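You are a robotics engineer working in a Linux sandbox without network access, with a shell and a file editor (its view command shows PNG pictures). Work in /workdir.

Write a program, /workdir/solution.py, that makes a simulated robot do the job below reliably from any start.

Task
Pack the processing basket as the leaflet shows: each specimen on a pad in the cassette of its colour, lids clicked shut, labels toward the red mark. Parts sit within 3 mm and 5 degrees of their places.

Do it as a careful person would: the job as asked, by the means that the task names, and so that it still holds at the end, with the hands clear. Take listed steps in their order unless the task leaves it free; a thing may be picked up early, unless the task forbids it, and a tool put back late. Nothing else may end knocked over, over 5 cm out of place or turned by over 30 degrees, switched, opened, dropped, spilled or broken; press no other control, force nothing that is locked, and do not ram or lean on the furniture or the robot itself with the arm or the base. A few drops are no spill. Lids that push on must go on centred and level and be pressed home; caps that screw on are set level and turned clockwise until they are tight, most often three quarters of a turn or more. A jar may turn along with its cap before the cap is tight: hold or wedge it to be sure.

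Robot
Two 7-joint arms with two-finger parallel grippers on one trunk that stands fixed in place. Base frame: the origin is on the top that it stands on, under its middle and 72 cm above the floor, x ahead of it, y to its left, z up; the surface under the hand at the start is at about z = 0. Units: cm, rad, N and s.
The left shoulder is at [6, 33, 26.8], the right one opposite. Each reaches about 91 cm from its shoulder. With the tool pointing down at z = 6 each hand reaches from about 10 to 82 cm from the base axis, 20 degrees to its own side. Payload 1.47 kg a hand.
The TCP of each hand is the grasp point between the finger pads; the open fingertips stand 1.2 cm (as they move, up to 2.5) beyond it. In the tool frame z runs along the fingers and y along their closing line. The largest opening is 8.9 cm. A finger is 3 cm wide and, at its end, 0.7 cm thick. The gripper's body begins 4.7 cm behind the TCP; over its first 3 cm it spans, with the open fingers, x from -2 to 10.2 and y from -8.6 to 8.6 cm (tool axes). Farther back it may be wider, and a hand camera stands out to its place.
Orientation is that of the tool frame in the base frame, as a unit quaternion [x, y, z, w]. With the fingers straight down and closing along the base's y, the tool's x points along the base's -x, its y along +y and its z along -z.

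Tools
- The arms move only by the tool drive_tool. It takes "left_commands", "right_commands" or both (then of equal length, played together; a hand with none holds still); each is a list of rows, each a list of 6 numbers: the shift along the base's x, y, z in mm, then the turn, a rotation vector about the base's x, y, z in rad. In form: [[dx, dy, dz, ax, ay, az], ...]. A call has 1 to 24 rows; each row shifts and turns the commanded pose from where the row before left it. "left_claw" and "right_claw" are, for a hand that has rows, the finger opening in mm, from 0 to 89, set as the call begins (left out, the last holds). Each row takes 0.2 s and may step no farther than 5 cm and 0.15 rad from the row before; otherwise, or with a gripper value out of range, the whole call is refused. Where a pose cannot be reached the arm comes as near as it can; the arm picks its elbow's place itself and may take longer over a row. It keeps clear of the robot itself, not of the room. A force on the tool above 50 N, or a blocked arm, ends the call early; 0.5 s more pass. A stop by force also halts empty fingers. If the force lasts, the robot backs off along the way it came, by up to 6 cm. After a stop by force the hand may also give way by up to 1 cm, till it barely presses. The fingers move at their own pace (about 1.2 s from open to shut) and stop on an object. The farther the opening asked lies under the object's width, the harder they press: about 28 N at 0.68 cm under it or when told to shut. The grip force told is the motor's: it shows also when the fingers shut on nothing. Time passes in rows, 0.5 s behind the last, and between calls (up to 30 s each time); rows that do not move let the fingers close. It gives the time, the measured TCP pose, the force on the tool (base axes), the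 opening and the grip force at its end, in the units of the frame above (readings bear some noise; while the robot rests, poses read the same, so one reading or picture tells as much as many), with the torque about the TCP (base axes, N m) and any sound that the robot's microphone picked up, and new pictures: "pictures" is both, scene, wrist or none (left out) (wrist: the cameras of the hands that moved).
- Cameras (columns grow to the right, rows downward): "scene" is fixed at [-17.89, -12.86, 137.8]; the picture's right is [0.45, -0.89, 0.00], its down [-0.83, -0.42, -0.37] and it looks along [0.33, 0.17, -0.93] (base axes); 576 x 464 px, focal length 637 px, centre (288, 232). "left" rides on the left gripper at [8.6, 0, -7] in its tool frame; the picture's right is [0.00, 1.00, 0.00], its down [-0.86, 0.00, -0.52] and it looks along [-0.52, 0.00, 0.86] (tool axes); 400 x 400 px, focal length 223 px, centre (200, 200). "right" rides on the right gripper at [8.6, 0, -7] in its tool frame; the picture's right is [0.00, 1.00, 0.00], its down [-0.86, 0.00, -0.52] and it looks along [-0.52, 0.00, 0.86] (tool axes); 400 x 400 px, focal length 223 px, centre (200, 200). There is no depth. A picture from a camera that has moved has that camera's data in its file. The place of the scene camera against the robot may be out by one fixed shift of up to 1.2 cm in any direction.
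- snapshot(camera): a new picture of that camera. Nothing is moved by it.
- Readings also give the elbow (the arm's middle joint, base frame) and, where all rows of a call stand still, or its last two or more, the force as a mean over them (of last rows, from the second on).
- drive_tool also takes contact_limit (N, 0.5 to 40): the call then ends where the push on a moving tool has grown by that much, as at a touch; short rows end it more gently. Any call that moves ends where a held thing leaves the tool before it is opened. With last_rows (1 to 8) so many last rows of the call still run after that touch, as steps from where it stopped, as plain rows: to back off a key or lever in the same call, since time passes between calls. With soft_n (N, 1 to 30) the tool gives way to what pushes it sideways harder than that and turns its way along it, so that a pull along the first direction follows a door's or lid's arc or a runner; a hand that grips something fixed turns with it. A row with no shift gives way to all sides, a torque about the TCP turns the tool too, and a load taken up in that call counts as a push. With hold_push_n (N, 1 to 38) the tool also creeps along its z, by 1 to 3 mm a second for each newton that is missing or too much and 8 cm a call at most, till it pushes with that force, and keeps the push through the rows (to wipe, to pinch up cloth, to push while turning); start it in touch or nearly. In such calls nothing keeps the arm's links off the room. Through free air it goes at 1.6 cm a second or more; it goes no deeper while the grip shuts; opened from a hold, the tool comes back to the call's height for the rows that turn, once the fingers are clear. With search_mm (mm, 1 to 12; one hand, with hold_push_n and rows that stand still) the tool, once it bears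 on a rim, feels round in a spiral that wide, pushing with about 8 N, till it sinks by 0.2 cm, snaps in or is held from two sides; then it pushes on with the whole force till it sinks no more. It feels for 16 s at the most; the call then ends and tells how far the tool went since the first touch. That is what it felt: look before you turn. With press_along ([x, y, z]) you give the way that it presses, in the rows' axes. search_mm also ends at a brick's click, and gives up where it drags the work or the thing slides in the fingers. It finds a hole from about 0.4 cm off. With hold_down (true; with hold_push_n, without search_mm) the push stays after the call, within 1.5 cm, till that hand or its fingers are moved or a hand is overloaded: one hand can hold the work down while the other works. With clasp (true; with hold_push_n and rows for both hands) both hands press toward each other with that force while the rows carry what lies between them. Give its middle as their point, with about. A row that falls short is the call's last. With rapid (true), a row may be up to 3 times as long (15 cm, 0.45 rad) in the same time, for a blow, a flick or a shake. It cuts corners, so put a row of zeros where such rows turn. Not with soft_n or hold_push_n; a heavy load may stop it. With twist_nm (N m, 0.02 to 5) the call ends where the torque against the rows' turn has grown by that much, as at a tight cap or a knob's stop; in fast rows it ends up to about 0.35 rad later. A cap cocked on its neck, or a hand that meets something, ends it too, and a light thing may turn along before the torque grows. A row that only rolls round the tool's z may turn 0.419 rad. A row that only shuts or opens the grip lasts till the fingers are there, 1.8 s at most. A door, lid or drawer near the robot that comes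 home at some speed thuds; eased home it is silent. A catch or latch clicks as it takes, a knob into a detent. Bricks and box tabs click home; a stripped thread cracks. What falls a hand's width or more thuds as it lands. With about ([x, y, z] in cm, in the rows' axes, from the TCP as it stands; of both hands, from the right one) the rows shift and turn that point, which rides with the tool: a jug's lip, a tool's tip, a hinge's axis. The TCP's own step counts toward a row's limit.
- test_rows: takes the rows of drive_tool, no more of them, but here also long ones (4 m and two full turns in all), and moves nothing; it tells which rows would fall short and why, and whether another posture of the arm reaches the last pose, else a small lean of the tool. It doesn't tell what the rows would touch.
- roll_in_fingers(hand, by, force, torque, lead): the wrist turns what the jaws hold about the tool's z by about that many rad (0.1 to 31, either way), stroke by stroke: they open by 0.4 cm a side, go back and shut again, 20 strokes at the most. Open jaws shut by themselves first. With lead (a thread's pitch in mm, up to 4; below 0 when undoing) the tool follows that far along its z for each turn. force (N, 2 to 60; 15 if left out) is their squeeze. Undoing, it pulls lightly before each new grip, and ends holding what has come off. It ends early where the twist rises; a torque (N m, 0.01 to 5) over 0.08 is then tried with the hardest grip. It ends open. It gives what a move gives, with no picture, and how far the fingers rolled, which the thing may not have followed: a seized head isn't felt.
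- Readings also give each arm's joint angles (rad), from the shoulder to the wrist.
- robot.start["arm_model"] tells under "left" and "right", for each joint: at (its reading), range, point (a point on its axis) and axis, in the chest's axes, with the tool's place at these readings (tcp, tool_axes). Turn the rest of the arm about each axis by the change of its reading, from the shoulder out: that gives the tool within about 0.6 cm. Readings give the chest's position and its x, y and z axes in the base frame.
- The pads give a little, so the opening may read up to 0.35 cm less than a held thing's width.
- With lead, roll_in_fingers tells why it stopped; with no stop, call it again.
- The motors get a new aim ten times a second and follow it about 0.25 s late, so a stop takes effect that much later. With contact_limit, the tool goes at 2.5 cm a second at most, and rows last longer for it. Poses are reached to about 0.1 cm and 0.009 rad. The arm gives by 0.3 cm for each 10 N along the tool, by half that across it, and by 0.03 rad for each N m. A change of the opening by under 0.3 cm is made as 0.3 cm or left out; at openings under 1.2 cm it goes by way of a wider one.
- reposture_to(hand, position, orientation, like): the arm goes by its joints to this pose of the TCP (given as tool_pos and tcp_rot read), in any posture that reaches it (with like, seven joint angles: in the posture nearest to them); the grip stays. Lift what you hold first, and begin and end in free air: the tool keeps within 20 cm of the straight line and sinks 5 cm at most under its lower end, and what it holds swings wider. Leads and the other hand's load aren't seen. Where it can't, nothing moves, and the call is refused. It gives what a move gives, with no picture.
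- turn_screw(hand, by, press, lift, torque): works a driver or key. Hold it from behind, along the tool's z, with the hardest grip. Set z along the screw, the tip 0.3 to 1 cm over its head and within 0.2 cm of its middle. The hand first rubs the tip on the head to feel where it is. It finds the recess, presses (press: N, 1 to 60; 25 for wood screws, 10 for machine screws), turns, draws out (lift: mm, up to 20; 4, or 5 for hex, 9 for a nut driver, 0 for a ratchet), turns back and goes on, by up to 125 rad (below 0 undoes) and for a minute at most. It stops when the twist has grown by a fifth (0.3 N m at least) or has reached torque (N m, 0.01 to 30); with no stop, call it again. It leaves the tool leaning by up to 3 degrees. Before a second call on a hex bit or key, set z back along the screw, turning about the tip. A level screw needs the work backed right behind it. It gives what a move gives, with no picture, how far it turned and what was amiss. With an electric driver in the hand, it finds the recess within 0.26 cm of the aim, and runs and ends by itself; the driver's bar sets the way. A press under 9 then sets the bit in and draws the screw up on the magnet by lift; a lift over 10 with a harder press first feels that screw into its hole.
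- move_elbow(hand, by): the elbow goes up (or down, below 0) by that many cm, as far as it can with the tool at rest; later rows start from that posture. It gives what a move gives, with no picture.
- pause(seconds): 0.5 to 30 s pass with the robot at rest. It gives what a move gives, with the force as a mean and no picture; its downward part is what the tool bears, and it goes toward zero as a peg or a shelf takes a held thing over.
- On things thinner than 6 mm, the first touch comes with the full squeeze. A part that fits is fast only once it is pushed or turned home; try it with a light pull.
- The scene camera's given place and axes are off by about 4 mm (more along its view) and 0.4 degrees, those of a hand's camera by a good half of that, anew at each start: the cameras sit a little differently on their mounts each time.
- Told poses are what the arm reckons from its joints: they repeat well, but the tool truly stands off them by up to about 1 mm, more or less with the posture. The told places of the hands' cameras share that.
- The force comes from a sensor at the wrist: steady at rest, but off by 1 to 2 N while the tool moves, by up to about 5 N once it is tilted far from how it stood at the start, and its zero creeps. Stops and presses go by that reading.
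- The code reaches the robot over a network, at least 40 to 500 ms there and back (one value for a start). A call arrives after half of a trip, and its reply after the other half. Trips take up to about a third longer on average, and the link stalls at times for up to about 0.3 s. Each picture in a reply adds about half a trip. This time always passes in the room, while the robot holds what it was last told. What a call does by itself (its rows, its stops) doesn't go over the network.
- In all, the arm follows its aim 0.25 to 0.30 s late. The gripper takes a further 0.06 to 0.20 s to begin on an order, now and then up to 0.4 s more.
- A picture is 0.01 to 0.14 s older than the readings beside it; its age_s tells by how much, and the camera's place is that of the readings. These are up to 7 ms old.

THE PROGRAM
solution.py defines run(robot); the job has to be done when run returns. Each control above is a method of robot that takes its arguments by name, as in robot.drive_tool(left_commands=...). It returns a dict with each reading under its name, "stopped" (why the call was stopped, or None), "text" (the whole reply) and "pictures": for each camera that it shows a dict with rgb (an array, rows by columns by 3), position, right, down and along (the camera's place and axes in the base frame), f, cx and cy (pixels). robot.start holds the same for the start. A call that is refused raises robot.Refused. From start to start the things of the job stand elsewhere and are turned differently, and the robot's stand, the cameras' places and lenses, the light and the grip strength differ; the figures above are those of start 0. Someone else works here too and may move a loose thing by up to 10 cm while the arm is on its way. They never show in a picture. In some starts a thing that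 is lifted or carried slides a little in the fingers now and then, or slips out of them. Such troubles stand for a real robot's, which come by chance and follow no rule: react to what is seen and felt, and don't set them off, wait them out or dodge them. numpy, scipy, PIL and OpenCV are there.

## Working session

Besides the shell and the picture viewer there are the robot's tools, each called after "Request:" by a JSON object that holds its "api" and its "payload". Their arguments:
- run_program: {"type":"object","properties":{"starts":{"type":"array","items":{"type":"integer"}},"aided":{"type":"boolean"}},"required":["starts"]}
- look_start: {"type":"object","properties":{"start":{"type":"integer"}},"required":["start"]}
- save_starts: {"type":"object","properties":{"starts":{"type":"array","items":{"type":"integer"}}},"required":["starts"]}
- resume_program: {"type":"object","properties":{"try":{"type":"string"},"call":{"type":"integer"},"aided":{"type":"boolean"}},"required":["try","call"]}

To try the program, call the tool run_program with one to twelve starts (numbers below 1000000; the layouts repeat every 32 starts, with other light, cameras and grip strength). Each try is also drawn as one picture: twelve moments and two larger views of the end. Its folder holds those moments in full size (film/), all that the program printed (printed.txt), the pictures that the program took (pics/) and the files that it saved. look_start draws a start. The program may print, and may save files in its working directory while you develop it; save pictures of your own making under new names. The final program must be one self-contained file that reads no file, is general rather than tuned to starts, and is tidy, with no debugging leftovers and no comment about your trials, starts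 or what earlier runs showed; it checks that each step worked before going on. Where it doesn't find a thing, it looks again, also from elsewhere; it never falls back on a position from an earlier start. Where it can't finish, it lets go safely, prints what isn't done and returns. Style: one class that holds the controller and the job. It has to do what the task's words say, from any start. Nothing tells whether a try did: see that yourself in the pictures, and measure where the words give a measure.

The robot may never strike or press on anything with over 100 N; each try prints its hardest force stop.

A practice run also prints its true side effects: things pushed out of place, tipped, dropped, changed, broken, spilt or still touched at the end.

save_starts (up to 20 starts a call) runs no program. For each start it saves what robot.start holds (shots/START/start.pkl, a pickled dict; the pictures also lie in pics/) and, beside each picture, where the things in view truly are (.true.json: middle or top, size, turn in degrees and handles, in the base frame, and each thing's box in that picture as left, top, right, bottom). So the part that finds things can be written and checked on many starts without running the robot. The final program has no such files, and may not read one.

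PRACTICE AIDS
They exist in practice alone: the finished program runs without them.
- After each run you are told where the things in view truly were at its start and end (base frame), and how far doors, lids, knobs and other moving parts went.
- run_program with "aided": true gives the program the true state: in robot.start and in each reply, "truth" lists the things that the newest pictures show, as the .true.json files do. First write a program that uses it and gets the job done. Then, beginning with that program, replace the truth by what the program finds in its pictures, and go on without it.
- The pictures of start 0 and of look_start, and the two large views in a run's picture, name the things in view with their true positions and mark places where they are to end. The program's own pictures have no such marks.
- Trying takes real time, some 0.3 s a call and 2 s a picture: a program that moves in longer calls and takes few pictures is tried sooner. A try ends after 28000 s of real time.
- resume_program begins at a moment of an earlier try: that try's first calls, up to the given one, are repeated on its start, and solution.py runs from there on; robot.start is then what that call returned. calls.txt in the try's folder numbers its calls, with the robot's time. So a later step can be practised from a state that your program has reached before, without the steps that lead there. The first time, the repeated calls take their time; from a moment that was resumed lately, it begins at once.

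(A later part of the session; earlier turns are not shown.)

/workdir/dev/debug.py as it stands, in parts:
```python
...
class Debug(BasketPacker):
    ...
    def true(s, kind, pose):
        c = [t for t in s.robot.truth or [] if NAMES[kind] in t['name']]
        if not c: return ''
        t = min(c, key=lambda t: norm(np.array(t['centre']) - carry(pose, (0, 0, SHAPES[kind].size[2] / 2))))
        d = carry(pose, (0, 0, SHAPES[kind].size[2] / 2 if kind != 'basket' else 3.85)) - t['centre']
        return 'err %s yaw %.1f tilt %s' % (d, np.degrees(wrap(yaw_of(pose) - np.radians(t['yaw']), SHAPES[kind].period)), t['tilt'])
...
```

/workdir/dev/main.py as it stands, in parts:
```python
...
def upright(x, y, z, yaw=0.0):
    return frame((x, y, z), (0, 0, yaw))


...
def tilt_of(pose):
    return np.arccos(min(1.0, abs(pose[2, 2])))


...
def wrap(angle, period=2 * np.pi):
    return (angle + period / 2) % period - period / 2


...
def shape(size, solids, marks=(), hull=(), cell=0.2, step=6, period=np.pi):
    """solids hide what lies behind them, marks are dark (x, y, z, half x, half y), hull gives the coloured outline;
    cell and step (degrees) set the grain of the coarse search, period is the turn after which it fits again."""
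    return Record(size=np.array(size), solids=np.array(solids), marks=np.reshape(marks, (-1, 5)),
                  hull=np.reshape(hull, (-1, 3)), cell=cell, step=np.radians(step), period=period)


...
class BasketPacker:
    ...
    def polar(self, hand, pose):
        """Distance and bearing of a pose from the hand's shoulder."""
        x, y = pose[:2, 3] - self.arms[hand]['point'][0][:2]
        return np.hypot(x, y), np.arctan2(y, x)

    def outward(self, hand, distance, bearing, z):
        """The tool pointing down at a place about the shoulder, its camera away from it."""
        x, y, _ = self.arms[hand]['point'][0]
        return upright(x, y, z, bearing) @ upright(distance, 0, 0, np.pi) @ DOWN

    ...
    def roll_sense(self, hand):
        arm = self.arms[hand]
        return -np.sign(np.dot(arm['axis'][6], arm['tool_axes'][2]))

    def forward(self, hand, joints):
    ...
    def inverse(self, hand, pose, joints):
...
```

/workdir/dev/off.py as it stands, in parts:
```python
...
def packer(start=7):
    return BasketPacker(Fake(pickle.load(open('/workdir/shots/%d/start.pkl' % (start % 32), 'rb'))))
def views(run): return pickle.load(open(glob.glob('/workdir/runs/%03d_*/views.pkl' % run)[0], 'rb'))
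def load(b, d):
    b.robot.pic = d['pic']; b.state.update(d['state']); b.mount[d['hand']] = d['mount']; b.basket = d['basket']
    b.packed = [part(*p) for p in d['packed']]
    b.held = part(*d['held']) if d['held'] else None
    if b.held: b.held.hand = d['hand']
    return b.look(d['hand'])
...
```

```bash
cd /workdir; cut -c1-330 runs/011_start10/printed.txt | head -110
```

```text
  v0 detect basket None 30 []
  v1 detect basket None 30 ['[29.27 0.35 0.16 y-47.2 t0.3]']
  v2 basket True [29.33 0.46 -0.24 y-47.3 t0.1] err [ 0.02 -0.03 -0.29] yaw -0.3 tilt 0 (176/204)
  v3 basket True [29.19 0.53 -0.22 y-47.2 t0.0] err [-0.11  0.02 -0.27] yaw -0.2 tilt 0 (180/205)
  v4 basket True [29.15 0.39 -0.26 y-47.3 t0.2] err [-0.14 -0.12 -0.31] yaw -0.3 tilt 0 (174/204)
  v5 basket True [29.28 0.36 -0.22 y-47.3 t0.1] err [-0.01 -0.13 -0.27] yaw -0.3 tilt 0 (182/210)
  mount right True [ 0.05  0.1  -0.24] [-0.34  1.83  0.96] [29.24 0.44 0.00 y-47.3 t0.0] err [-0.06 -0.06 -0.05] yaw -0.3 tilt 0
  v6 basket True [29.29 0.54 0.15 y132.8 t0.1] err [-0.01  0.03  0.1 ] yaw -0.2 tilt 0 (176/204)
  v7 basket True [29.18 0.51 0.13 y132.8 t0.1] err [-0.11  0.01  0.08] yaw -0.2 tilt 0 (175/206)
  v8 basket True [29.21 0.37 0.14 y132.7 t0.1] err [-0.09 -0.12  0.09] yaw -0.3 tilt 0 (175/207)
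  v9 basket True [29.30 0.42 0.14 y132.8 t0.0] err [ 0.   -0.08  0.09] yaw -0.2 tilt 0 (177/207)
  mount left True [-0.06 -0.14  0.12] [-1.89 -0.96 -0.43] [29.25 0.46 0.00 y132.8 t0.0] err [-0.05 -0.04 -0.05] yaw -0.2 tilt 0
== cassette yellow #41 t=56.4 real=105
  v10 detect cassette yellow 30 ['[33.86 38.00 0.40 y84.0 t0.0]']
  v11 inspect [33.44 38.01 0.55 y-91.0 t0.5] err [0.04 0.01 0.1 ] yaw 0.0 tilt 0 (50/50)
  v12 inspect [33.41 38.00 0.53 y-91.0 t0.2] err [ 0.01 -0.    0.08] yaw 0.0 tilt 0 (40/50)
  v13 both [33.40 38.02 0.51 y-91.0 t0.3] err [0.01 0.02 0.06] yaw -0.0 tilt 0 (100/100)
  #56 drive left t 70.5 [33.44, 38.06, 3.39] F [0.0, -0.3, 0.5] w 5.2 20.1 q [ 1.  -0.7 -1.4  2.8 -1.1  0.8  0.6]   
  v14 hold [0.04 -0.01 2.89 y-89.8 t0.4] err [-0.04 -0.01  0.09] yaw 0.0 tilt 0 (50/50)
  v14 basket True [29.25 0.44 0.00 y132.8 t0.1] err [-0.04 -0.06 -0.05] yaw -0.2 tilt 0 (181/208)
  v15 hold [0.04 -0.02 2.90 y-89.8 t0.2] err [ 0.07 -0.04  0.13] yaw 0.0 tilt 0 (50/50)
  #66 drive left t 85.8 [32.12, -2.57, 4.81] F [-0.1, -0.7, 1.0] w 5.2 20.2 q [ 2.8 -0.8 -1.8  2.3 -1.   0.9 -0.8]  stopped in row 20 (left hand): the force on the tool changed by as much as was asked; the commanded pose now l 
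  lower True [ 0.06 -0.06  0.12]
  v16 basket True [29.29 0.46 -0.00 y132.8 t0.0] err [-0.   -0.04 -0.05] yaw -0.2 tilt 0 (111/133)
  v16 seat [-0.04 0.02 0.10 y0.3 t0.1] err [-0.01  0.01  0.04] yaw 0.1 tilt 0 (60/60)
== cassette green #71 t=90.2 real=182
  v17 detect cassette green 30 ['[23.26 18.76 0.40 y-84.0 t0.0]']
  v18 inspect [22.85 18.67 0.52 y-91.0 t0.1] err [-0.05 -0.03  0.07] yaw -0.0 tilt 0 (36/50)
  v19 both [22.84 18.67 0.50 y-91.0 t0.4] err [-0.05 -0.03  0.05] yaw -0.0 tilt 0 (100/100)
  #82 drive left t 104.0 [22.81, 18.71, 3.2] F [0.3, -0.3, 0.3] w 5.2 20.8 q [ 1.2 -0.5 -0.7  3.1 -0.6  0.5  1.1]   
  v20 hold [0.03 0.01 2.72 y-90.0 t0.3] err [0.07 0.03 0.1 ] yaw -0.3 tilt 0 (50/50)
  v20 basket True [29.26 0.44 0.05 y132.9 t0.2] err [-0.04 -0.04 -0.  ] yaw -0.1 tilt 0 (135/175)
  v21 hold [0.03 0.00 2.74 y-89.9 t0.3] err [ 0.01 -0.03  0.12] yaw -0.2 tilt 0 (50/50)
  #92 drive left t 119.5 [26.51, 3.46, 4.63] F [-0.1, 0.0, 0.7] w 5.2 20.0 q [ 2.5 -0.4 -1.7  2.6 -0.7  0.6 -0.9]  stopped in row 19 (left hand): the force on the tool changed by as much as was asked; the commanded pose now l 
  lower True [ 0.03 -0.03  0.05]
  v22 basket True [29.25 0.45 0.02 y132.9 t0.2] err [-0.04 -0.06 -0.03] yaw -0.1 tilt 0 (66/95)
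  v22 seat [0.00 0.01 0.09 y-0.2 t1.3] err [-0.06  0.03  0.07] yaw -0.4 tilt 0 (60/60)
== pad teal #97 t=123.7 real=259
  v23 detect pad teal 30 ['[21.02 -41.99 1.10 y-84.0 t0.0]', '[20.93 -33.97 1.10 y84.0 t0.0]', '[21.15 -26.09 1.10 y-84.0 t0.0]', '[21.21 -17.91 1.10 y84.0 t0.0]']
  v24 inspect [21.08 -42.05 1.07 y-90.4 t0.7] err [-0.02  0.05 -0.03] yaw -0.4 tilt 0 (44/44)
  v25 both [21.08 -42.04 1.05 y-90.4 t0.2] err [-0.02  0.06 -0.05] yaw -0.4 tilt 0 (88/88)
  #111 drive right t 140.8 [21.19, -42.19, 3.52] F [-0.2, 0.2, 0.1] w 4.4 17.6 q [ 0.2 -1.5 -1.4  3.2 -1.4  1.5  0.2]   
  v26 hold [-0.11 0.00 2.51 y-89.8 t0.1] err [-0.05 -0.06 -0.1 ] yaw 0.2 tilt 0 (22/27)
  v26 basket True [29.25 0.46 0.05 y132.8 t0.1] err [-0.04 -0.04  0.  ] yaw -0.2 tilt 0 (97/151)
  v27 hold [-0.11 0.02 2.51 y-89.8 t0.2] err [-0.05 -0.06 -0.02] yaw 0.1 tilt 0 (26/26)
  #121 drive right t 152.8 [31.66, -3.01, 5.85] F [0.2, 0.0, 0.4] w 4.4 17.8 q [ 2.7 -0.3 -1.8  2.5 -0.5  0.6  0.5]  stopped in row 8 (right hand): the force on the tool changed by as much as was asked; the commanded pose now l 
  lower True [ 0.02 -0.05 -0.04]
  v28 basket True [29.23 0.44 0.02 y132.8 t0.1] err [-0.07 -0.06 -0.03] yaw -0.2 tilt 0 (63/105)
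  v28 seat [0.04 0.15 0.28 y0.7 t1.4] err [0.1  0.02 0.27] yaw -0.1 tilt 0 (32/32)
== pad teal #126 t=157.4 real=336
  #127 test right hand would fall short: row 4 (row 4: joint 2, 4 at its end (1 is at the shoulder); short by 5.2 cm and 0.0 rad; another posture of the arm reach
  #130 repos right t 166.7 [27.93, -34.43, 13.04] F [0.1, 0.0, -0.2] w 5.12 0.0 q [ 0.4 -0.2 -0.4  2.5  3.  -0.8 -3. ]   
  v29 inspect [21.14 -34.05 1.04 y89.5 t0.8] err [-0.06  0.05 -0.06] yaw -0.5 tilt 0 (44/44)
  v30 both [21.14 -34.04 1.07 y89.5 t0.8] err [-0.06  0.06 -0.03] yaw -0.5 tilt 0 (88/88)
  #139 drive right t 174.7 [21.15, -34.03, 3.61] F [0.0, -0.1, 0.1] w 4.4 16.6 q [ 1.  -0.2 -0.9  2.9  2.7 -0.5 -2.6]   
  #141 test right hand would fall short: row 4, 5, 6, 7 (row 4: joint 1 at its end (1 is at the shoulder); short by 3.4 cm and 0.07 rad; another posture of the ar
  #144 REFUSED reposture_to it found no way there; nothing moved
  #145 repos right t 179.5 [27.96, -34.54, 13.02] F [-0.2, -0.3, -0.1] w 4.4 17.9 q [ 0.4 -0.2 -0.4  2.5  3.  -0.8 -3. ]   
  #146 test right hand would fall short: row 3, 4, 5, 6 (row 3: joint 1 at its end (1 is at the shoulder); short by 3.4 cm and 0.087 rad; another posture of the a
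  #147 REFUSED reposture_to it found no way there; nothing moved
  #148 test right hand would fall short: row 3, 4, 5, 6 (row 3: joint 1 at its end (1 is at the shoulder); short by 4.6 cm and 0.105 rad; another posture of the a
  #151 REFUSED reposture_to it found no way there; nothing moved
  #152 repos right t 181.5 [27.96, -34.54, 13.01] F [0.1, -0.2, 0.3] w 4.4 17.7 q [ 0.4 -0.2 -0.4  2.5  3.  -0.8 -3. ]   
  #153 test right hand would fall short: row 3, 4, 5, 6 (row 3: joint 1 at its end (1 is at the shoulder); short by 4.6 cm and 0.105 rad; another posture of the a
  #154 REFUSED reposture_to it found no way there; nothing moved
  #155 test right hand would fall short: row 4, 5, 6, 7 (row 4: joint 1 at its end (1 is at the shoulder); short by 8.9 cm and 0.506 rad; another posture of the a
  #158 REFUSED reposture_to it found no way there; nothing moved
  #159 repos right t 183.6 [27.96, -34.54, 13.01] F [-0.1, -0.3, 0.1] w 4.4 17.3 q [ 0.4 -0.2 -0.4  2.5  3.  -0.8 -3. ]   
  #160 test right hand would fall short: row 4, 5, 6, 7 (row 4: joint 1 at its end (1 is at the shoulder); short by 8.9 cm and 0.506 rad; another posture of the a
  #161 REFUSED reposture_to it found no way there; nothing moved
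  #162 test right hand would fall short: row 4, 5, 6, 7 (row 4: joint 1 at its end (1 is at the shoulder); short by 7.4 cm and 0.436 rad; another posture of the a
  #165 REFUSED reposture_to it found no way there; nothing moved
  #166 repos right t 185.6 [27.96, -34.54, 13.01] F [-0.1, -0.1, -0.1] w 4.4 17.3 q [ 0.4 -0.2 -0.4  2.5  3.  -0.8 -3. ]   
  #167 test right hand would fall short: row 4, 5, 6, 7 (row 4: joint 1 at its end (1 is at the shoulder); short by 7.4 cm and 0.436 rad; another posture of the a
  #168 REFUSED reposture_to it found no way there; nothing moved
SETBACK #168 the place of the pad is out of reach
  #169 test right hand would fall short: row 3, 4, 5, 6 (row 3: joint 1 at its end (1 is at the shoulder); short by 3.4 cm and 0.087 rad; another posture of the a
  #172 REFUSED reposture_to it found no way there; nothing moved
  #173 repos right t 187.6 [27.96, -34.54, 13.01] F [-0.2, 0.0, 0.1] w 4.4 17.9 q [ 0.4 -0.2 -0.4  2.5  3.  -0.8 -3. ]   
  #174 test right hand would fall short: row 3, 4, 5, 6 (row 3: joint 1 at its end (1 is at the shoulder); short by 3.4 cm and 0.087 rad; another posture of the a
  #175 REFUSED reposture_to it found no way there; nothing moved
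  #176 test right hand would fall short: row 3, 4, 5, 6 (row 3: joint 1 at its end (1 is at the shoulder); short by 4.6 cm and 0.105 rad; another posture of the a
  #179 REFUSED reposture_to it found no way there; nothing moved
  #180 repos right t 189.7 [27.96, -34.54, 13.01] F [0.0, -0.3, 0.0] w 4.4 16.7 q [ 0.4 -0.2 -0.4  2.5  3.  -0.8 -3. ]   
  #181 test right hand would fall short: row 3, 4, 5, 6 (row 3: joint 1 at its end (1 is at the shoulder); short by 4.6 cm and 0.105 rad; another posture of the a
  #182 REFUSED reposture_to it found no way there; nothing moved
  #183 test right hand would fall short: row 4, 5, 6, 7 (row 4: joint 1 at its end (1 is at the shoulder); short by 8.9 cm and 0.506 rad; another posture of the a
  #186 REFUSED reposture_to it found no way there; nothing moved
  #187 repos right t 191.7 [27.96, -34.54, 13.01] F [0.1, 0.0, 0.2] w 4.4 17.4 q [ 0.4 -0.2 -0.4  2.5  3.  -0.8 -3. ]   
  #188 test right hand would fall short: row 4, 5, 6, 7 (row 4: joint 1 at its end (1 is at the shoulder); short by 8.9 cm and 0.506 rad; another posture of the a
  #189 REFUSED reposture_to it found no way there; nothing moved
  #190 test right hand would fall short: row 4, 5, 6, 7 (row 4: joint 1 at its end (1 is at the shoulder); short by 7.4 cm and 0.436 rad; another posture of the a
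  #193 REFUSED reposture_to it found no way there; nothing moved
  #194 repos right t 193.7 [27.96, -34.54, 13.01] F [-0.3, -0.1, 0.2] w 4.4 17.1 q [ 0.4 -0.2 -0.4  2.5  3.  -0.8 -3. ]   
  #195 test right hand would fall short: row 4, 5, 6, 7 (row 4: joint 1 at its end (1 is at the shoulder); short by 7.4 cm and 0.436 rad; another posture of the a
  #196 REFUSED reposture_to it found no way there; nothing moved
SETBACK #196 the place of the pad is out of reach
  #197 test right hand would fall short: row 3, 4, 5, 6 (row 3: joint 1 at its end (1 is at the shoulder); short by 3.4 cm and 0.087 rad; another posture of the a
  #200 REFUSED reposture_to it found no way there; nothing moved
  #201 repos right t 195.8 [27.96, -34.54, 13.01] F [0.0, -0.2, 0.2] w 4.4 17.2 q [ 0.4 -0.2 -0.4  2.5  3.  -0.8 -3. ]   
  #202 test right hand would fall short: row 3, 4, 5, 6 (row 3: joint 1 at its end (1 is at the shoulder); short by 3.4 cm and 0.087 rad; another posture of the a
  #203 REFUSED reposture_to it found no way there; nothing moved
  #204 test right hand would fall short: row 3, 4, 5, 6 (row 3: joint 1 at its end (1 is at the shoulder); short by 4.6 cm and 0.105 rad; another posture of the a
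  #207 REFUSED reposture_to it found no way there; nothing moved
  #208 repos right t 197.8 [27.96, -34.54, 13.01] F [-0.1, -0.2, 0.2] w 4.4 17.2 q [ 0.4 -0.2 -0.4  2.5  3.  -0.8 -3. ]   
  #209 test right hand would fall short: row 3, 4, 5, 6 (row 3: joint 1 at its end (1 is at the shoulder); short by 4.6 cm and 0.105 rad; another posture of the a
  #210 REFUSED reposture_to it found no way there; nothing moved
  #211 test right hand would fall short: row 4, 5, 6, 7 (row 4: joint 1 at its end (1 is at the shoulder); short by 8.9 cm and 0.506 rad; another posture of the a
  #214 REFUSED reposture_to it found no way there; nothing moved
  #215 repos right t 199.9 [27.96, -34.54, 13.01] F [0.2, -0.2, 0.1] w 4.4 17.8 q [ 0.4 -0.2 -0.4  2.5  3.  -0.8 -3. ]   
```

```bash
cd /workdir; cat > dev/show.py <<'EOF'
import sys, pickle, glob, cv2, numpy as np
run, out, cols, sc = sys.argv[1], sys.argv[2], int(sys.argv[3]), float(sys.argv[4])
V = pickle.load(open(glob.glob('/workdir/runs/%s*/views.pkl' % run)[0], 'rb'))
ims = []
for i in sys.argv[5:]:
    im = cv2.resize(V[int(i)]['pic']['rgb'][..., ::-1], None, fx=sc, fy=sc, interpolation=cv2.INTER_CUBIC)
    cv2.putText(im, 'v' + i, (5, im.shape[0] - 8), 0, 0.7, (0, 255, 255), 2); ims.append(im)
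H, W = ims[0].shape[:2]
o = np.zeros((H * ((len(ims) + cols - 1) // cols), W * cols, 3), np.uint8)
for k, i in enumerate(ims): o[H * (k // cols):H * (k // cols) + H, W * (k % cols):W * (k % cols) + W] = i
cv2.imwrite(out, o)
EOF
python3 dev/show.py 011_start7 /tmp/a.png 3 1.5 14 27 36 44 46 47
python3 - <<'EOF'
import pickle, numpy as np
s=pickle.load(open('/workdir/shots/7/start.pkl','rb'))
for h in ('left','right'):
    a=s['arm_model'][h]
    for k in a: print(h,k,np.round(a[k],3).tolist())
EOF
```

```text
left at [0.623, -0.198, 0.049, 2.101, 0.014, 1.237, -2.47]
left range [[-3.054, 3.054], [-2.025, 2.059], [-3.054, 3.054], [-0.052, 3.159], [-3.054, 3.054], [-1.658, 3.107], [-3.054, 3.054]]
left point [[6.0, 33.0, 0.0], [6.0, 33.0, 0.0], [1.33, 36.36, 28.73], [5.35, 33.15, 29.76], [32.7, 11.45, 25.9], [32.7, 11.45, 25.9], [38.65, 6.72, 16.21]]
left axis [[0.0, 0.0, -1.0], [0.584, 0.812, 0.0], [0.159, -0.115, -0.98], [0.622, 0.783, 0.01], [-0.742, 0.586, 0.327], [0.619, 0.786, -0.004], [0.002, 0.003, 1.0]]Traceback (most recent call last):
  File "<stdin>", line 5, in <module>
    return _wrapfunc(a, 'round', decimals=decimals, out=out)
    return _wrapit(obj, method, *args, **kwds)
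    result = getattr(arr, method)(*args, **kwds)
numpy._core._exceptions._UFuncOutputCastingError: Cannot cast ufunc 'multiply' output from dtype('float64') to dtype('bool') with casting rule 'same_kind'
```

View /tmp/a.png

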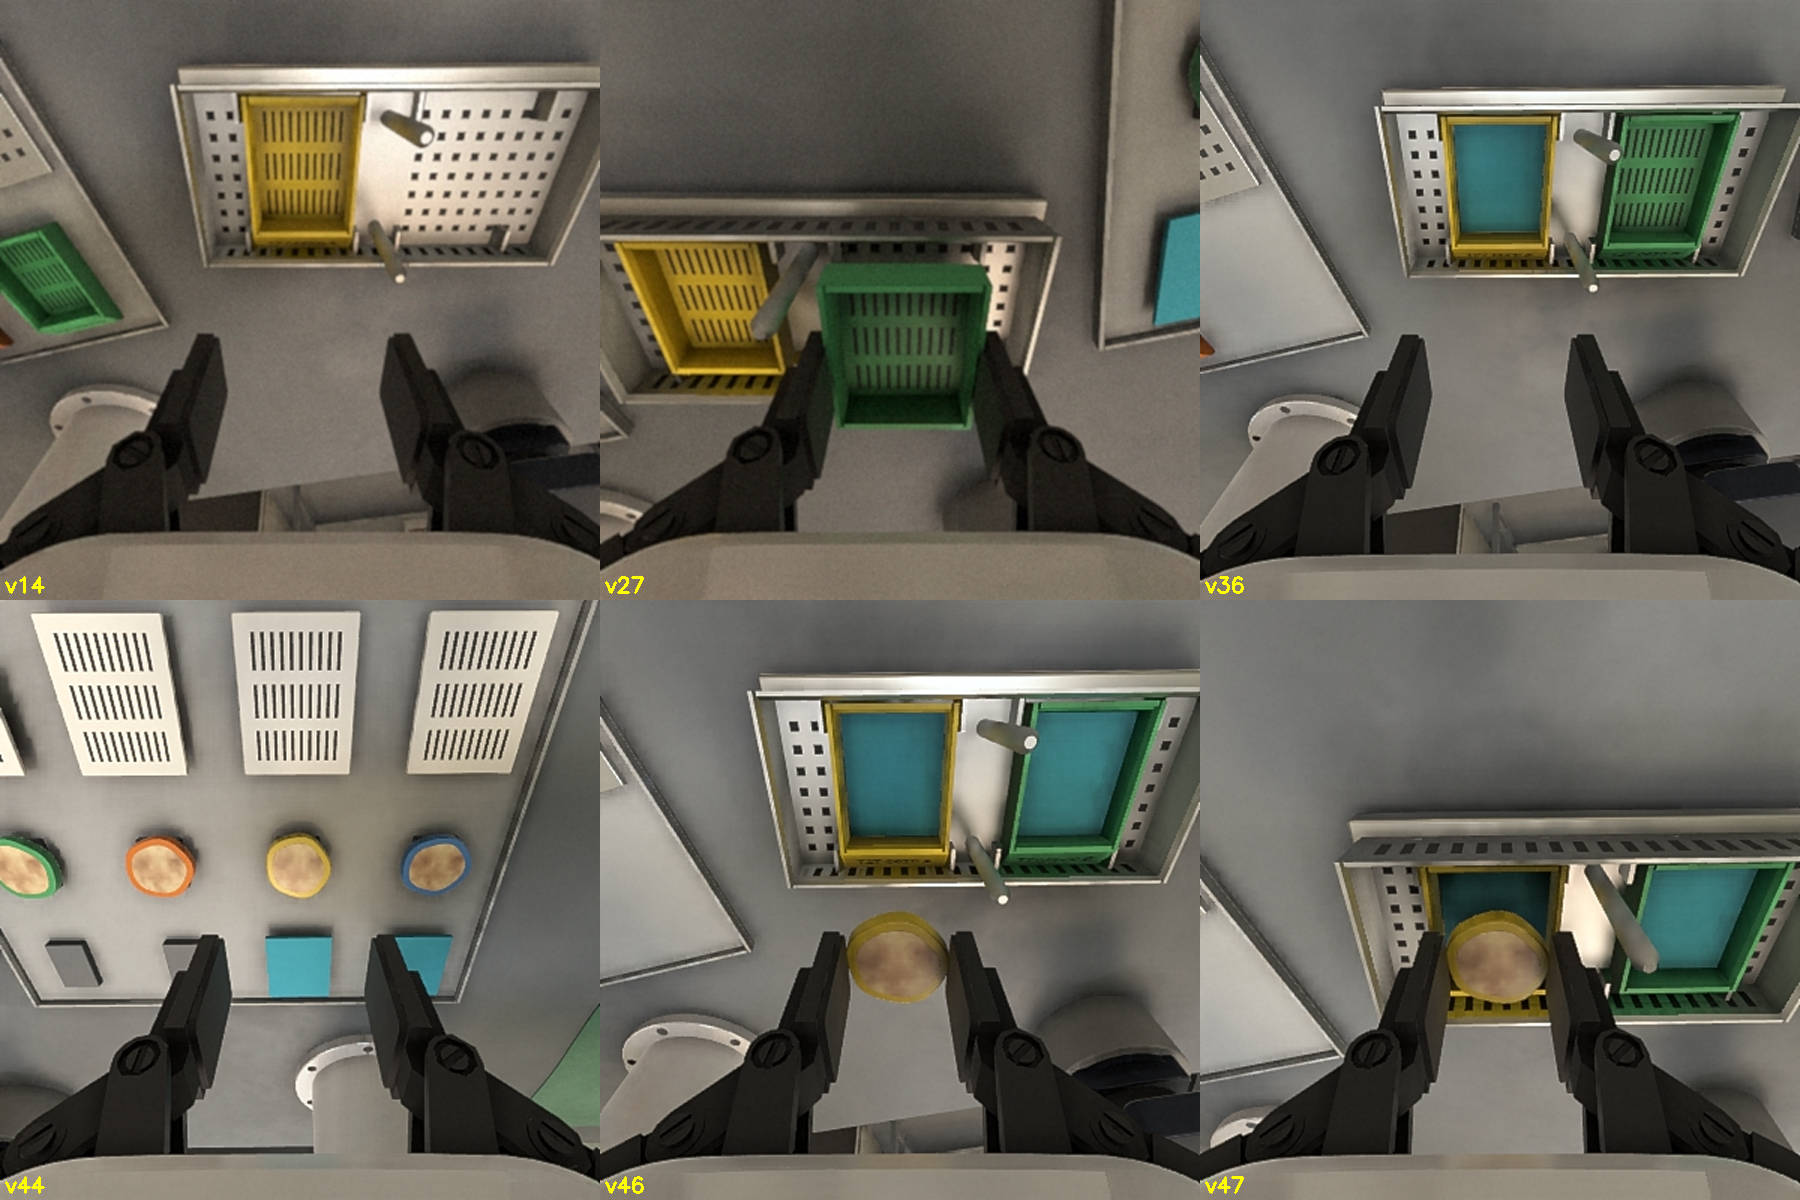

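```bash
cd /workdir; cat > /tmp/t2.py <<'EOF'
import sys; sys.path.insert(0,'/workdir/dev')
from off import *
b=packer(); h='right'
def P(r,bear,z,tw): return b.outward(h,r,bear,z)@upright(0,0,0,-tw)
def ik(pose,fam):
    sense, twist = b.roll_sense(h), b.twist(h, pose); first = -sense * b.polar(h, pose)[1]
    seed=(first,0,0,2.3,0,0.8,sense*twist) if fam==0 else (first,0,0,2.4,fam*2.9,-0.8,wrap(sense*twist-np.pi))
    return b.inverse(h,pose,seed)
for fam in (0,1):
  print('fam',fam)
  for z in (3,12,28):
    print(z,[(r,None if (q:=ik(P(r,0.3,z,1.0),fam)) is None else q[[1,2,3,5]].round(2).tolist()) for r in (10,13,16,19,22,25,40,55,62,70)])
  for A,B in (((22,0,12,0.5),(45,0.9,12,2.5)),((22,0,12,0.5),(32,0.9,12,-2.5)),((15,0,12,0.1),(35,0.9,12,-2.5)),((15,0,12,-0.1),(45,0.9,12,2.5)),((25,0,30,0.5),(60,0.9,12,1)),((25,0,12,0.5),(60,0.9,12,1)),((25,0,12,0.5),(70,0.9,12,1)),((30,0,12,3.1),(30,0.9,12,0)),):
    qa,qb=ik(P(*A),fam),ik(P(*B),fam)
    if qa is None or qb is None: print(A,B,'none'); continue
    T=[b.forward(h,qa+(qb-qa)*k)[0] for k in np.linspace(0,1,9)]
    print(A,B,'z',np.array([t[2,3] for t in T]).round(1),'tilt',np.degrees(max(tilt_of(t) for t in T)).round(1), qa.round(1), qb.round(1))
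EOF
python3 /tmp/t2.py
```

```text
fam 0
3 [(10, None), (13, None), (16, None), (19, [-0.75, -1.01, 3.16, 0.75]), (22, [-0.4, -0.0, 3.12, 0.42]), (25, [-0.27, -0.0, 3.02, 0.39]), (40, [0.17, -0.0, 2.51, 0.47]), (55, [0.54, -0.0, 1.91, 0.69]), (62, [0.74, -0.0, 1.56, 0.84]), (70, [1.07, -0.0, 0.96, 1.11])]
12 [(10, None), (13, [-1.96, -0.83, 3.15, 1.96]), (16, [-1.33, -0.41, 3.16, 1.32]), (19, [-1.02, -0.0, 3.1, 1.06]), (22, [-0.82, -0.0, 3.02, 0.94]), (25, [-0.65, -0.0, 2.94, 0.85]), (40, [-0.06, -0.0, 2.45, 0.75]), (55, [0.38, -0.0, 1.86, 0.9]), (62, [0.61, -0.0, 1.51, 1.03]), (70, [0.99, -0.0, 0.86, 1.29])]
28 [(10, [-1.44, -0.0, 2.73, 1.85]), (13, [-1.32, -0.0, 2.72, 1.74]), (16, [-1.19, -0.0, 2.69, 1.64]), (19, [-1.06, -0.0, 2.65, 1.55]), (22, [-0.93, -0.0, 2.61, 1.47]), (25, [-0.81, -0.0, 2.55, 1.4]), (40, [-0.26, -0.0, 2.16, 1.24]), (55, [0.25, -0.0, 1.58, 1.31]), (62, [0.53, -0.0, 1.16, 1.44]), (70, None)]
(22, 0, 12, 0.5) (45, 0.9, 12, 2.5) z [12.  13.2 14.1 14.7 14.9 14.7 14.2 13.3 12. ] tilt 0.0 [-0.  -0.8 -0.   3.  -0.   0.9 -0.5] [ 0.9  0.1 -0.   2.3  0.   0.8 -2.5]
(22, 0, 12, 0.5) (32, 0.9, 12, -2.5) z [12.  12.3 12.5 12.7 12.7 12.7 12.6 12.3 12. ] tilt 0.0 [-0.  -0.8 -0.   3.  -0.   0.9 -0.5] [ 0.9 -0.3 -0.   2.7 -0.   0.8  2.5]
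(15, 0, 12, 0.1) (35, 0.9, 12, -2.5) z [12.  13.5 14.8 15.8 16.4 16.4 15.7 14.2 12. ] tilt 2.8 [ 0.5 -1.5 -0.6  3.2 -0.6  1.5  0.4] [ 0.9 -0.2 -0.   2.6 -0.   0.7  2.5]
(15, 0, 12, -0.1) (45, 0.9, 12, 2.5) z [12.  14.4 16.8 18.6 19.7 19.7 18.4 15.8 12. ] tilt 5.1 [ 0.5 -1.5 -0.6  3.2 -0.6  1.5  0.6] [ 0.9  0.1 -0.   2.3  0.   0.8 -2.5]
(25, 0, 30, 0.5) (60, 0.9, 12, 1) z [30.  30.5 30.3 29.2 27.4 24.7 21.2 16.9 12. ] tilt 0.0 [-0.  -0.8 -0.   2.5 -0.   1.5 -0.5] [ 0.9  0.5 -0.   1.6  0.   1.  -1. ]
(25, 0, 12, 0.5) (60, 0.9, 12, 1) z [12.  14.2 15.8 16.8 17.  16.7 15.7 14.1 12. ] tilt 0.0 [-0.  -0.6 -0.   2.9 -0.   0.9 -0.5] [ 0.9  0.5 -0.   1.6  0.   1.  -1. ]
(25, 0, 12, 0.5) (70, 0.9, 12, 1) z [12.  15.9 18.6 20.2 20.6 19.8 18.  15.4 12. ] tilt 0.0 [-0.  -0.6 -0.   2.9 -0.   0.9 -0.5] [ 0.9  1.  -0.   0.9  0.   1.3 -1. ]
(30, 0, 12, 3.1) (30, 0.9, 12, 0) z [12. 12. 12. 12. 12. 12. 12. 12. 12.] tilt 0.0 [ 0.1 -0.4 -0.1  2.8 -0.1  0.8 -3. ] [ 0.9 -0.4 -0.   2.8 -0.   0.8 -0. ]
fam 1
3 [(10, [-0.27, -0.13, 3.02, -0.39]), (13, [-0.16, -0.2, 2.92, -0.38]), (16, [-0.07, -0.49, 2.82, -0.39]), (19, [-0.08, -1.75, 2.72, -0.42]), (22, [0.11, 0.51, 2.61, -0.44]), (25, [0.18, 0.28, 2.5, -0.47]), (40, [0.55, 0.11, 1.9, -0.69]), (55, [1.09, 0.1, 0.93, -1.12]), (62, None), (70, None)]
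12 [(10, [-0.65, -0.11, 2.93, -0.85]), (13, [-0.5, -0.14, 2.84, -0.8]), (16, [-0.38, -0.18, 2.75, -0.77]), (19, [-0.27, -0.25, 2.65, -0.75]), (22, [-0.17, -0.4, 2.55, -0.75]), (25, [-0.1, -0.9, 2.45, -0.76]), (40, [0.39, 0.18, 1.85, -0.9]), (55, [1.0, 0.12, 0.83, -1.31]), (62, None), (70, None)]
28 [(10, [-0.82, -0.13, 2.55, -1.41]), (13, [-0.7, -0.14, 2.49, -1.35]), (16, [-0.59, -0.15, 2.41, -1.31]), (19, [-0.48, -0.18, 2.33, -1.28]), (22, [-0.37, -0.23, 2.25, -1.26]), (25, [-0.27, -0.32, 2.16, -1.24]), (40, [0.28, 0.51, 1.57, -1.32]), (55, None), (62, None), (70, None)]
(22, 0, 12, 0.5) (45, 0.9, 12, 2.5) z [12.  12.9 13.6 13.9 13.9 13.7 13.2 12.6 12. ] tilt 5.9 [ 0.5 -0.2 -0.4  2.6  3.  -0.7  2.8] [ 0.8  0.6  0.2  1.6  3.  -1.   0.7]
(22, 0, 12, 0.5) (32, 0.9, 12, -2.5) z [12.  12.3 12.5 12.5 12.5 12.3 12.2 12.1 12. ] tilt 3.7 [ 0.5 -0.2 -0.4  2.6  3.  -0.7  2.8] [ 0.5  0.2  0.4  2.2  3.1 -0.8 -0.5]
(15, 0, 12, 0.1) (35, 0.9, 12, -2.5) none
(15, 0, 12, -0.1) (45, 0.9, 12, 2.5) z [12.  13.5 14.5 15.1 15.3 15.  14.3 13.3 12. ] tilt 4.6 [ 0.2 -0.4 -0.2  2.8  3.  -0.8 -2.9] [ 0.8  0.6  0.2  1.6  3.  -1.   0.7]
(25, 0, 30, 0.5) (60, 0.9, 12, 1) none
(25, 0, 12, 0.5) (60, 0.9, 12, 1) none
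(25, 0, 12, 0.5) (70, 0.9, 12, 1) none
(30, 0, 12, 3.1) (30, 0.9, 12, 0) z [12. 12. 12. 12. 12. 12. 12. 12. 12.] tilt 0.1 [-0.6  0.1  0.6  2.3  3.1 -0.8  0.1] [ 0.3  0.1  0.6  2.3  3.  -0.8 -3. ]
```

```bash
cd /workdir; cat > /tmp/t3.py <<'EOF'
import json,glob,numpy as np
for s in range(32):
    T={}
    for f in glob.glob(f'shots/{s}/pics/*.true.json'):
        d=json.load(open(f)); d=d if isinstance(d,list) else d.get('things',d)
        for t in d: T[(t['name'],tuple(np.round(t.get('centre',t.get('top',[0,0,0])),0)))]=t
    if s==0: print([t for k,t in T.items() if 'leaf' in k[0] or 'tray' in k[0]])
    g=lambda n:[t for k,t in T.items() if n in k[0]]
    L=g('leaflet'); B=g('processing')[0]
    c=np.array(B['centre'][:2]); a=np.radians(B['yaw']); u=np.array([np.cos(a),np.sin(a)])
    seats=[c+k*4.1*u for k in (-1,1)]
    print(s,'leaf',[(t['centre'],t['yaw']) for t in L],'basket',c,B['yaw'],'rL',[round(np.linalg.norm(p-[6,33])) for p in seats],'rR',[round(np.linalg.norm(p-[6,-33])) for p in seats],'lid',[t['centre'][:2] for t in g('lid')][:1],'tier',[t['centre'][:2] for t in g('tier')])
EOF
python3 /tmp/t3.py
```

```text
[]
0 leaf [] basket [27.5 13.2] -102.0 rL [27, 32] rR [55, 47] lid [[36.8, -4.1]] tier [[43.1, 37.8]]
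1 leaf [] basket [23.9  2.1] -30.0 rL [32, 39] rR [40, 39] lid [[42.7, -13.6]] tier [[43.6, 28.7]]
2 leaf [] basket [24.7  7. ] -20.0 rL [29, 35] rR [44, 45] lid [[37.7, -9.5]] tier [[40.1, 32.6]]
3 leaf [] basket [24.8 14.9] -141.0 rL [27, 26] rR [55, 48] lid [[40.1, -1.1]] tier [[38.2, 41.2]]
4 leaf [] basket [19.1 -3. ] 71.0 rL [42, 35] rR [29, 37] lid [[37.5, -21.1]] tier [[44.7, 24.1]]
5 leaf [] basket [28.6 10.7] -106.0 rL [30, 34] rR [53, 45] lid [[38.4, -6.5]] tier [[40.5, 35.1]]
6 leaf [] basket [32.3 -2.3] -156.0 rL [45, 43] rR [44, 37] lid [[37.3, -21.1]] tier [[47.2, 20.1]]
7 leaf [] basket [23.6  6.6] -105.0 rL [29, 35] rR [47, 39] lid [[37.0, -11.0]] tier [[42.7, 33.2]]
8 leaf [] basket [32.6  2. ] 142.0 rL [45, 37] rR [44, 44] lid [[39.3, -17.3]] tier [[44.6, 24.9]]
9 leaf [] basket [18.8 -5. ] 75.0 rL [44, 37] rR [27, 35] lid [[34.7, -28.2]] tier [[47.2, 12.7]]
10 leaf [] basket [29.3  0.5] 133.0 rL [44, 36] rR [40, 42] lid [[37.3, -18.1]] tier [[43.6, 23.3]]
11 leaf [] basket [21.8  6.6] 76.0 rL [34, 28] rR [39, 47] lid [[37.8, -11.4]] tier [[45.6, 30.5]]
12 leaf [] basket [23.8 -5.5] 8.0 rL [41, 44] rR [30, 36] lid [[39.8, -27.2]] tier [[45.3, 16.9]]
13 leaf [] basket [28.5  6.8] 177.0 rL [37, 32] rR [48, 44] lid [[41.6, -12.2]] tier [[41.4, 30.0]]
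14 leaf [] basket [33.7  3. ] 24.0 rL [40, 42] rR [42, 49] lid [[40.2, -14.8]] tier [[50.2, 26.8]]
15 leaf [] basket [26.6 10.2] -137.0 rL [31, 31] rR [52, 44] lid [[38.9, -10.1]] tier [[44.4, 34.1]]
16 leaf [] basket [28.   2.1] 154.0 rL [42, 34] rR [42, 41] lid [[39.2, -13.3]] tier [[42.0, 27.9]]
17 leaf [] basket [24.7  3.5] -171.0 rL [37, 34] rR [44, 39] lid [[35.5, -14.9]] tier [[41.6, 27.0]]
18 leaf [] basket [22.1  1.2] 171.0 rL [38, 33] rR [39, 37] lid [[38.8, -14.1]] tier [[41.8, 29.8]]
19 leaf [] basket [28.9 -5.7] 20.0 rL [44, 46] rR [32, 39] lid [[38.7, -21.8]] tier [[46.1, 19.1]]
20 leaf [] basket [31.5  5.2] -143.0 rL [38, 38] rR [50, 42] lid [[40.5, -15.9]] tier [[46.0, 30.2]]
21 leaf [] basket [32.1 -8.1] -23.0 rL [45, 52] rR [35, 38] lid [[37.1, -30.6]] tier [[48.8, 16.0]]
22 leaf [] basket [18.9 -8.9] -129.0 rL [42, 46] rR [31, 23] lid [[35.0, -30.0]] tier [[46.1, 11.2]]
23 leaf [] basket [31.  5.] 87.0 rL [41, 35] rR [42, 49] lid [[37.6, -12.8]] tier [[48.7, 27.7]]
24 leaf [] basket [24.2 -2.7] 14.0 rL [39, 41] rR [33, 38] lid [[37.1, -20.5]] tier [[47.8, 20.4]]
25 leaf [] basket [50.2 21.3] -113.0 rL [46, 45] rR [74, 66] lid [[36.2, -1.7]] tier [[77.4, 3.6]]
26 leaf [] basket [32.3  5.3] -175.0 rL [41, 36] rR [49, 44] lid [[42.8, -12.7]] tier [[43.1, 28.2]]
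27 leaf [] basket [31.8  6.2] -162.0 rL [39, 36] rR [50, 44] lid [[39.4, -13.3]] tier [[42.7, 28.4]]
28 leaf [] basket [24.5 -0.8] -91.0 rL [35, 42] rR [41, 34] lid [[37.8, -17.2]] tier [[43.8, 26.0]]
29 leaf [] basket [23.7  2.2] 113.0 rL [40, 31] rR [37, 42] lid [[41.9, -14.3]] tier [[44.7, 26.8]]
30 leaf [] basket [25.4  7.3] -115.0 rL [30, 34] rR [49, 41] lid [[39.3, -10.6]] tier [[44.8, 30.6]]
31 leaf [] basket [31.  -4.5] 122.0 rL [49, 41] rR [37, 39] lid [[37.8, -22.7]] tier [[47.7, 19.7]]
```

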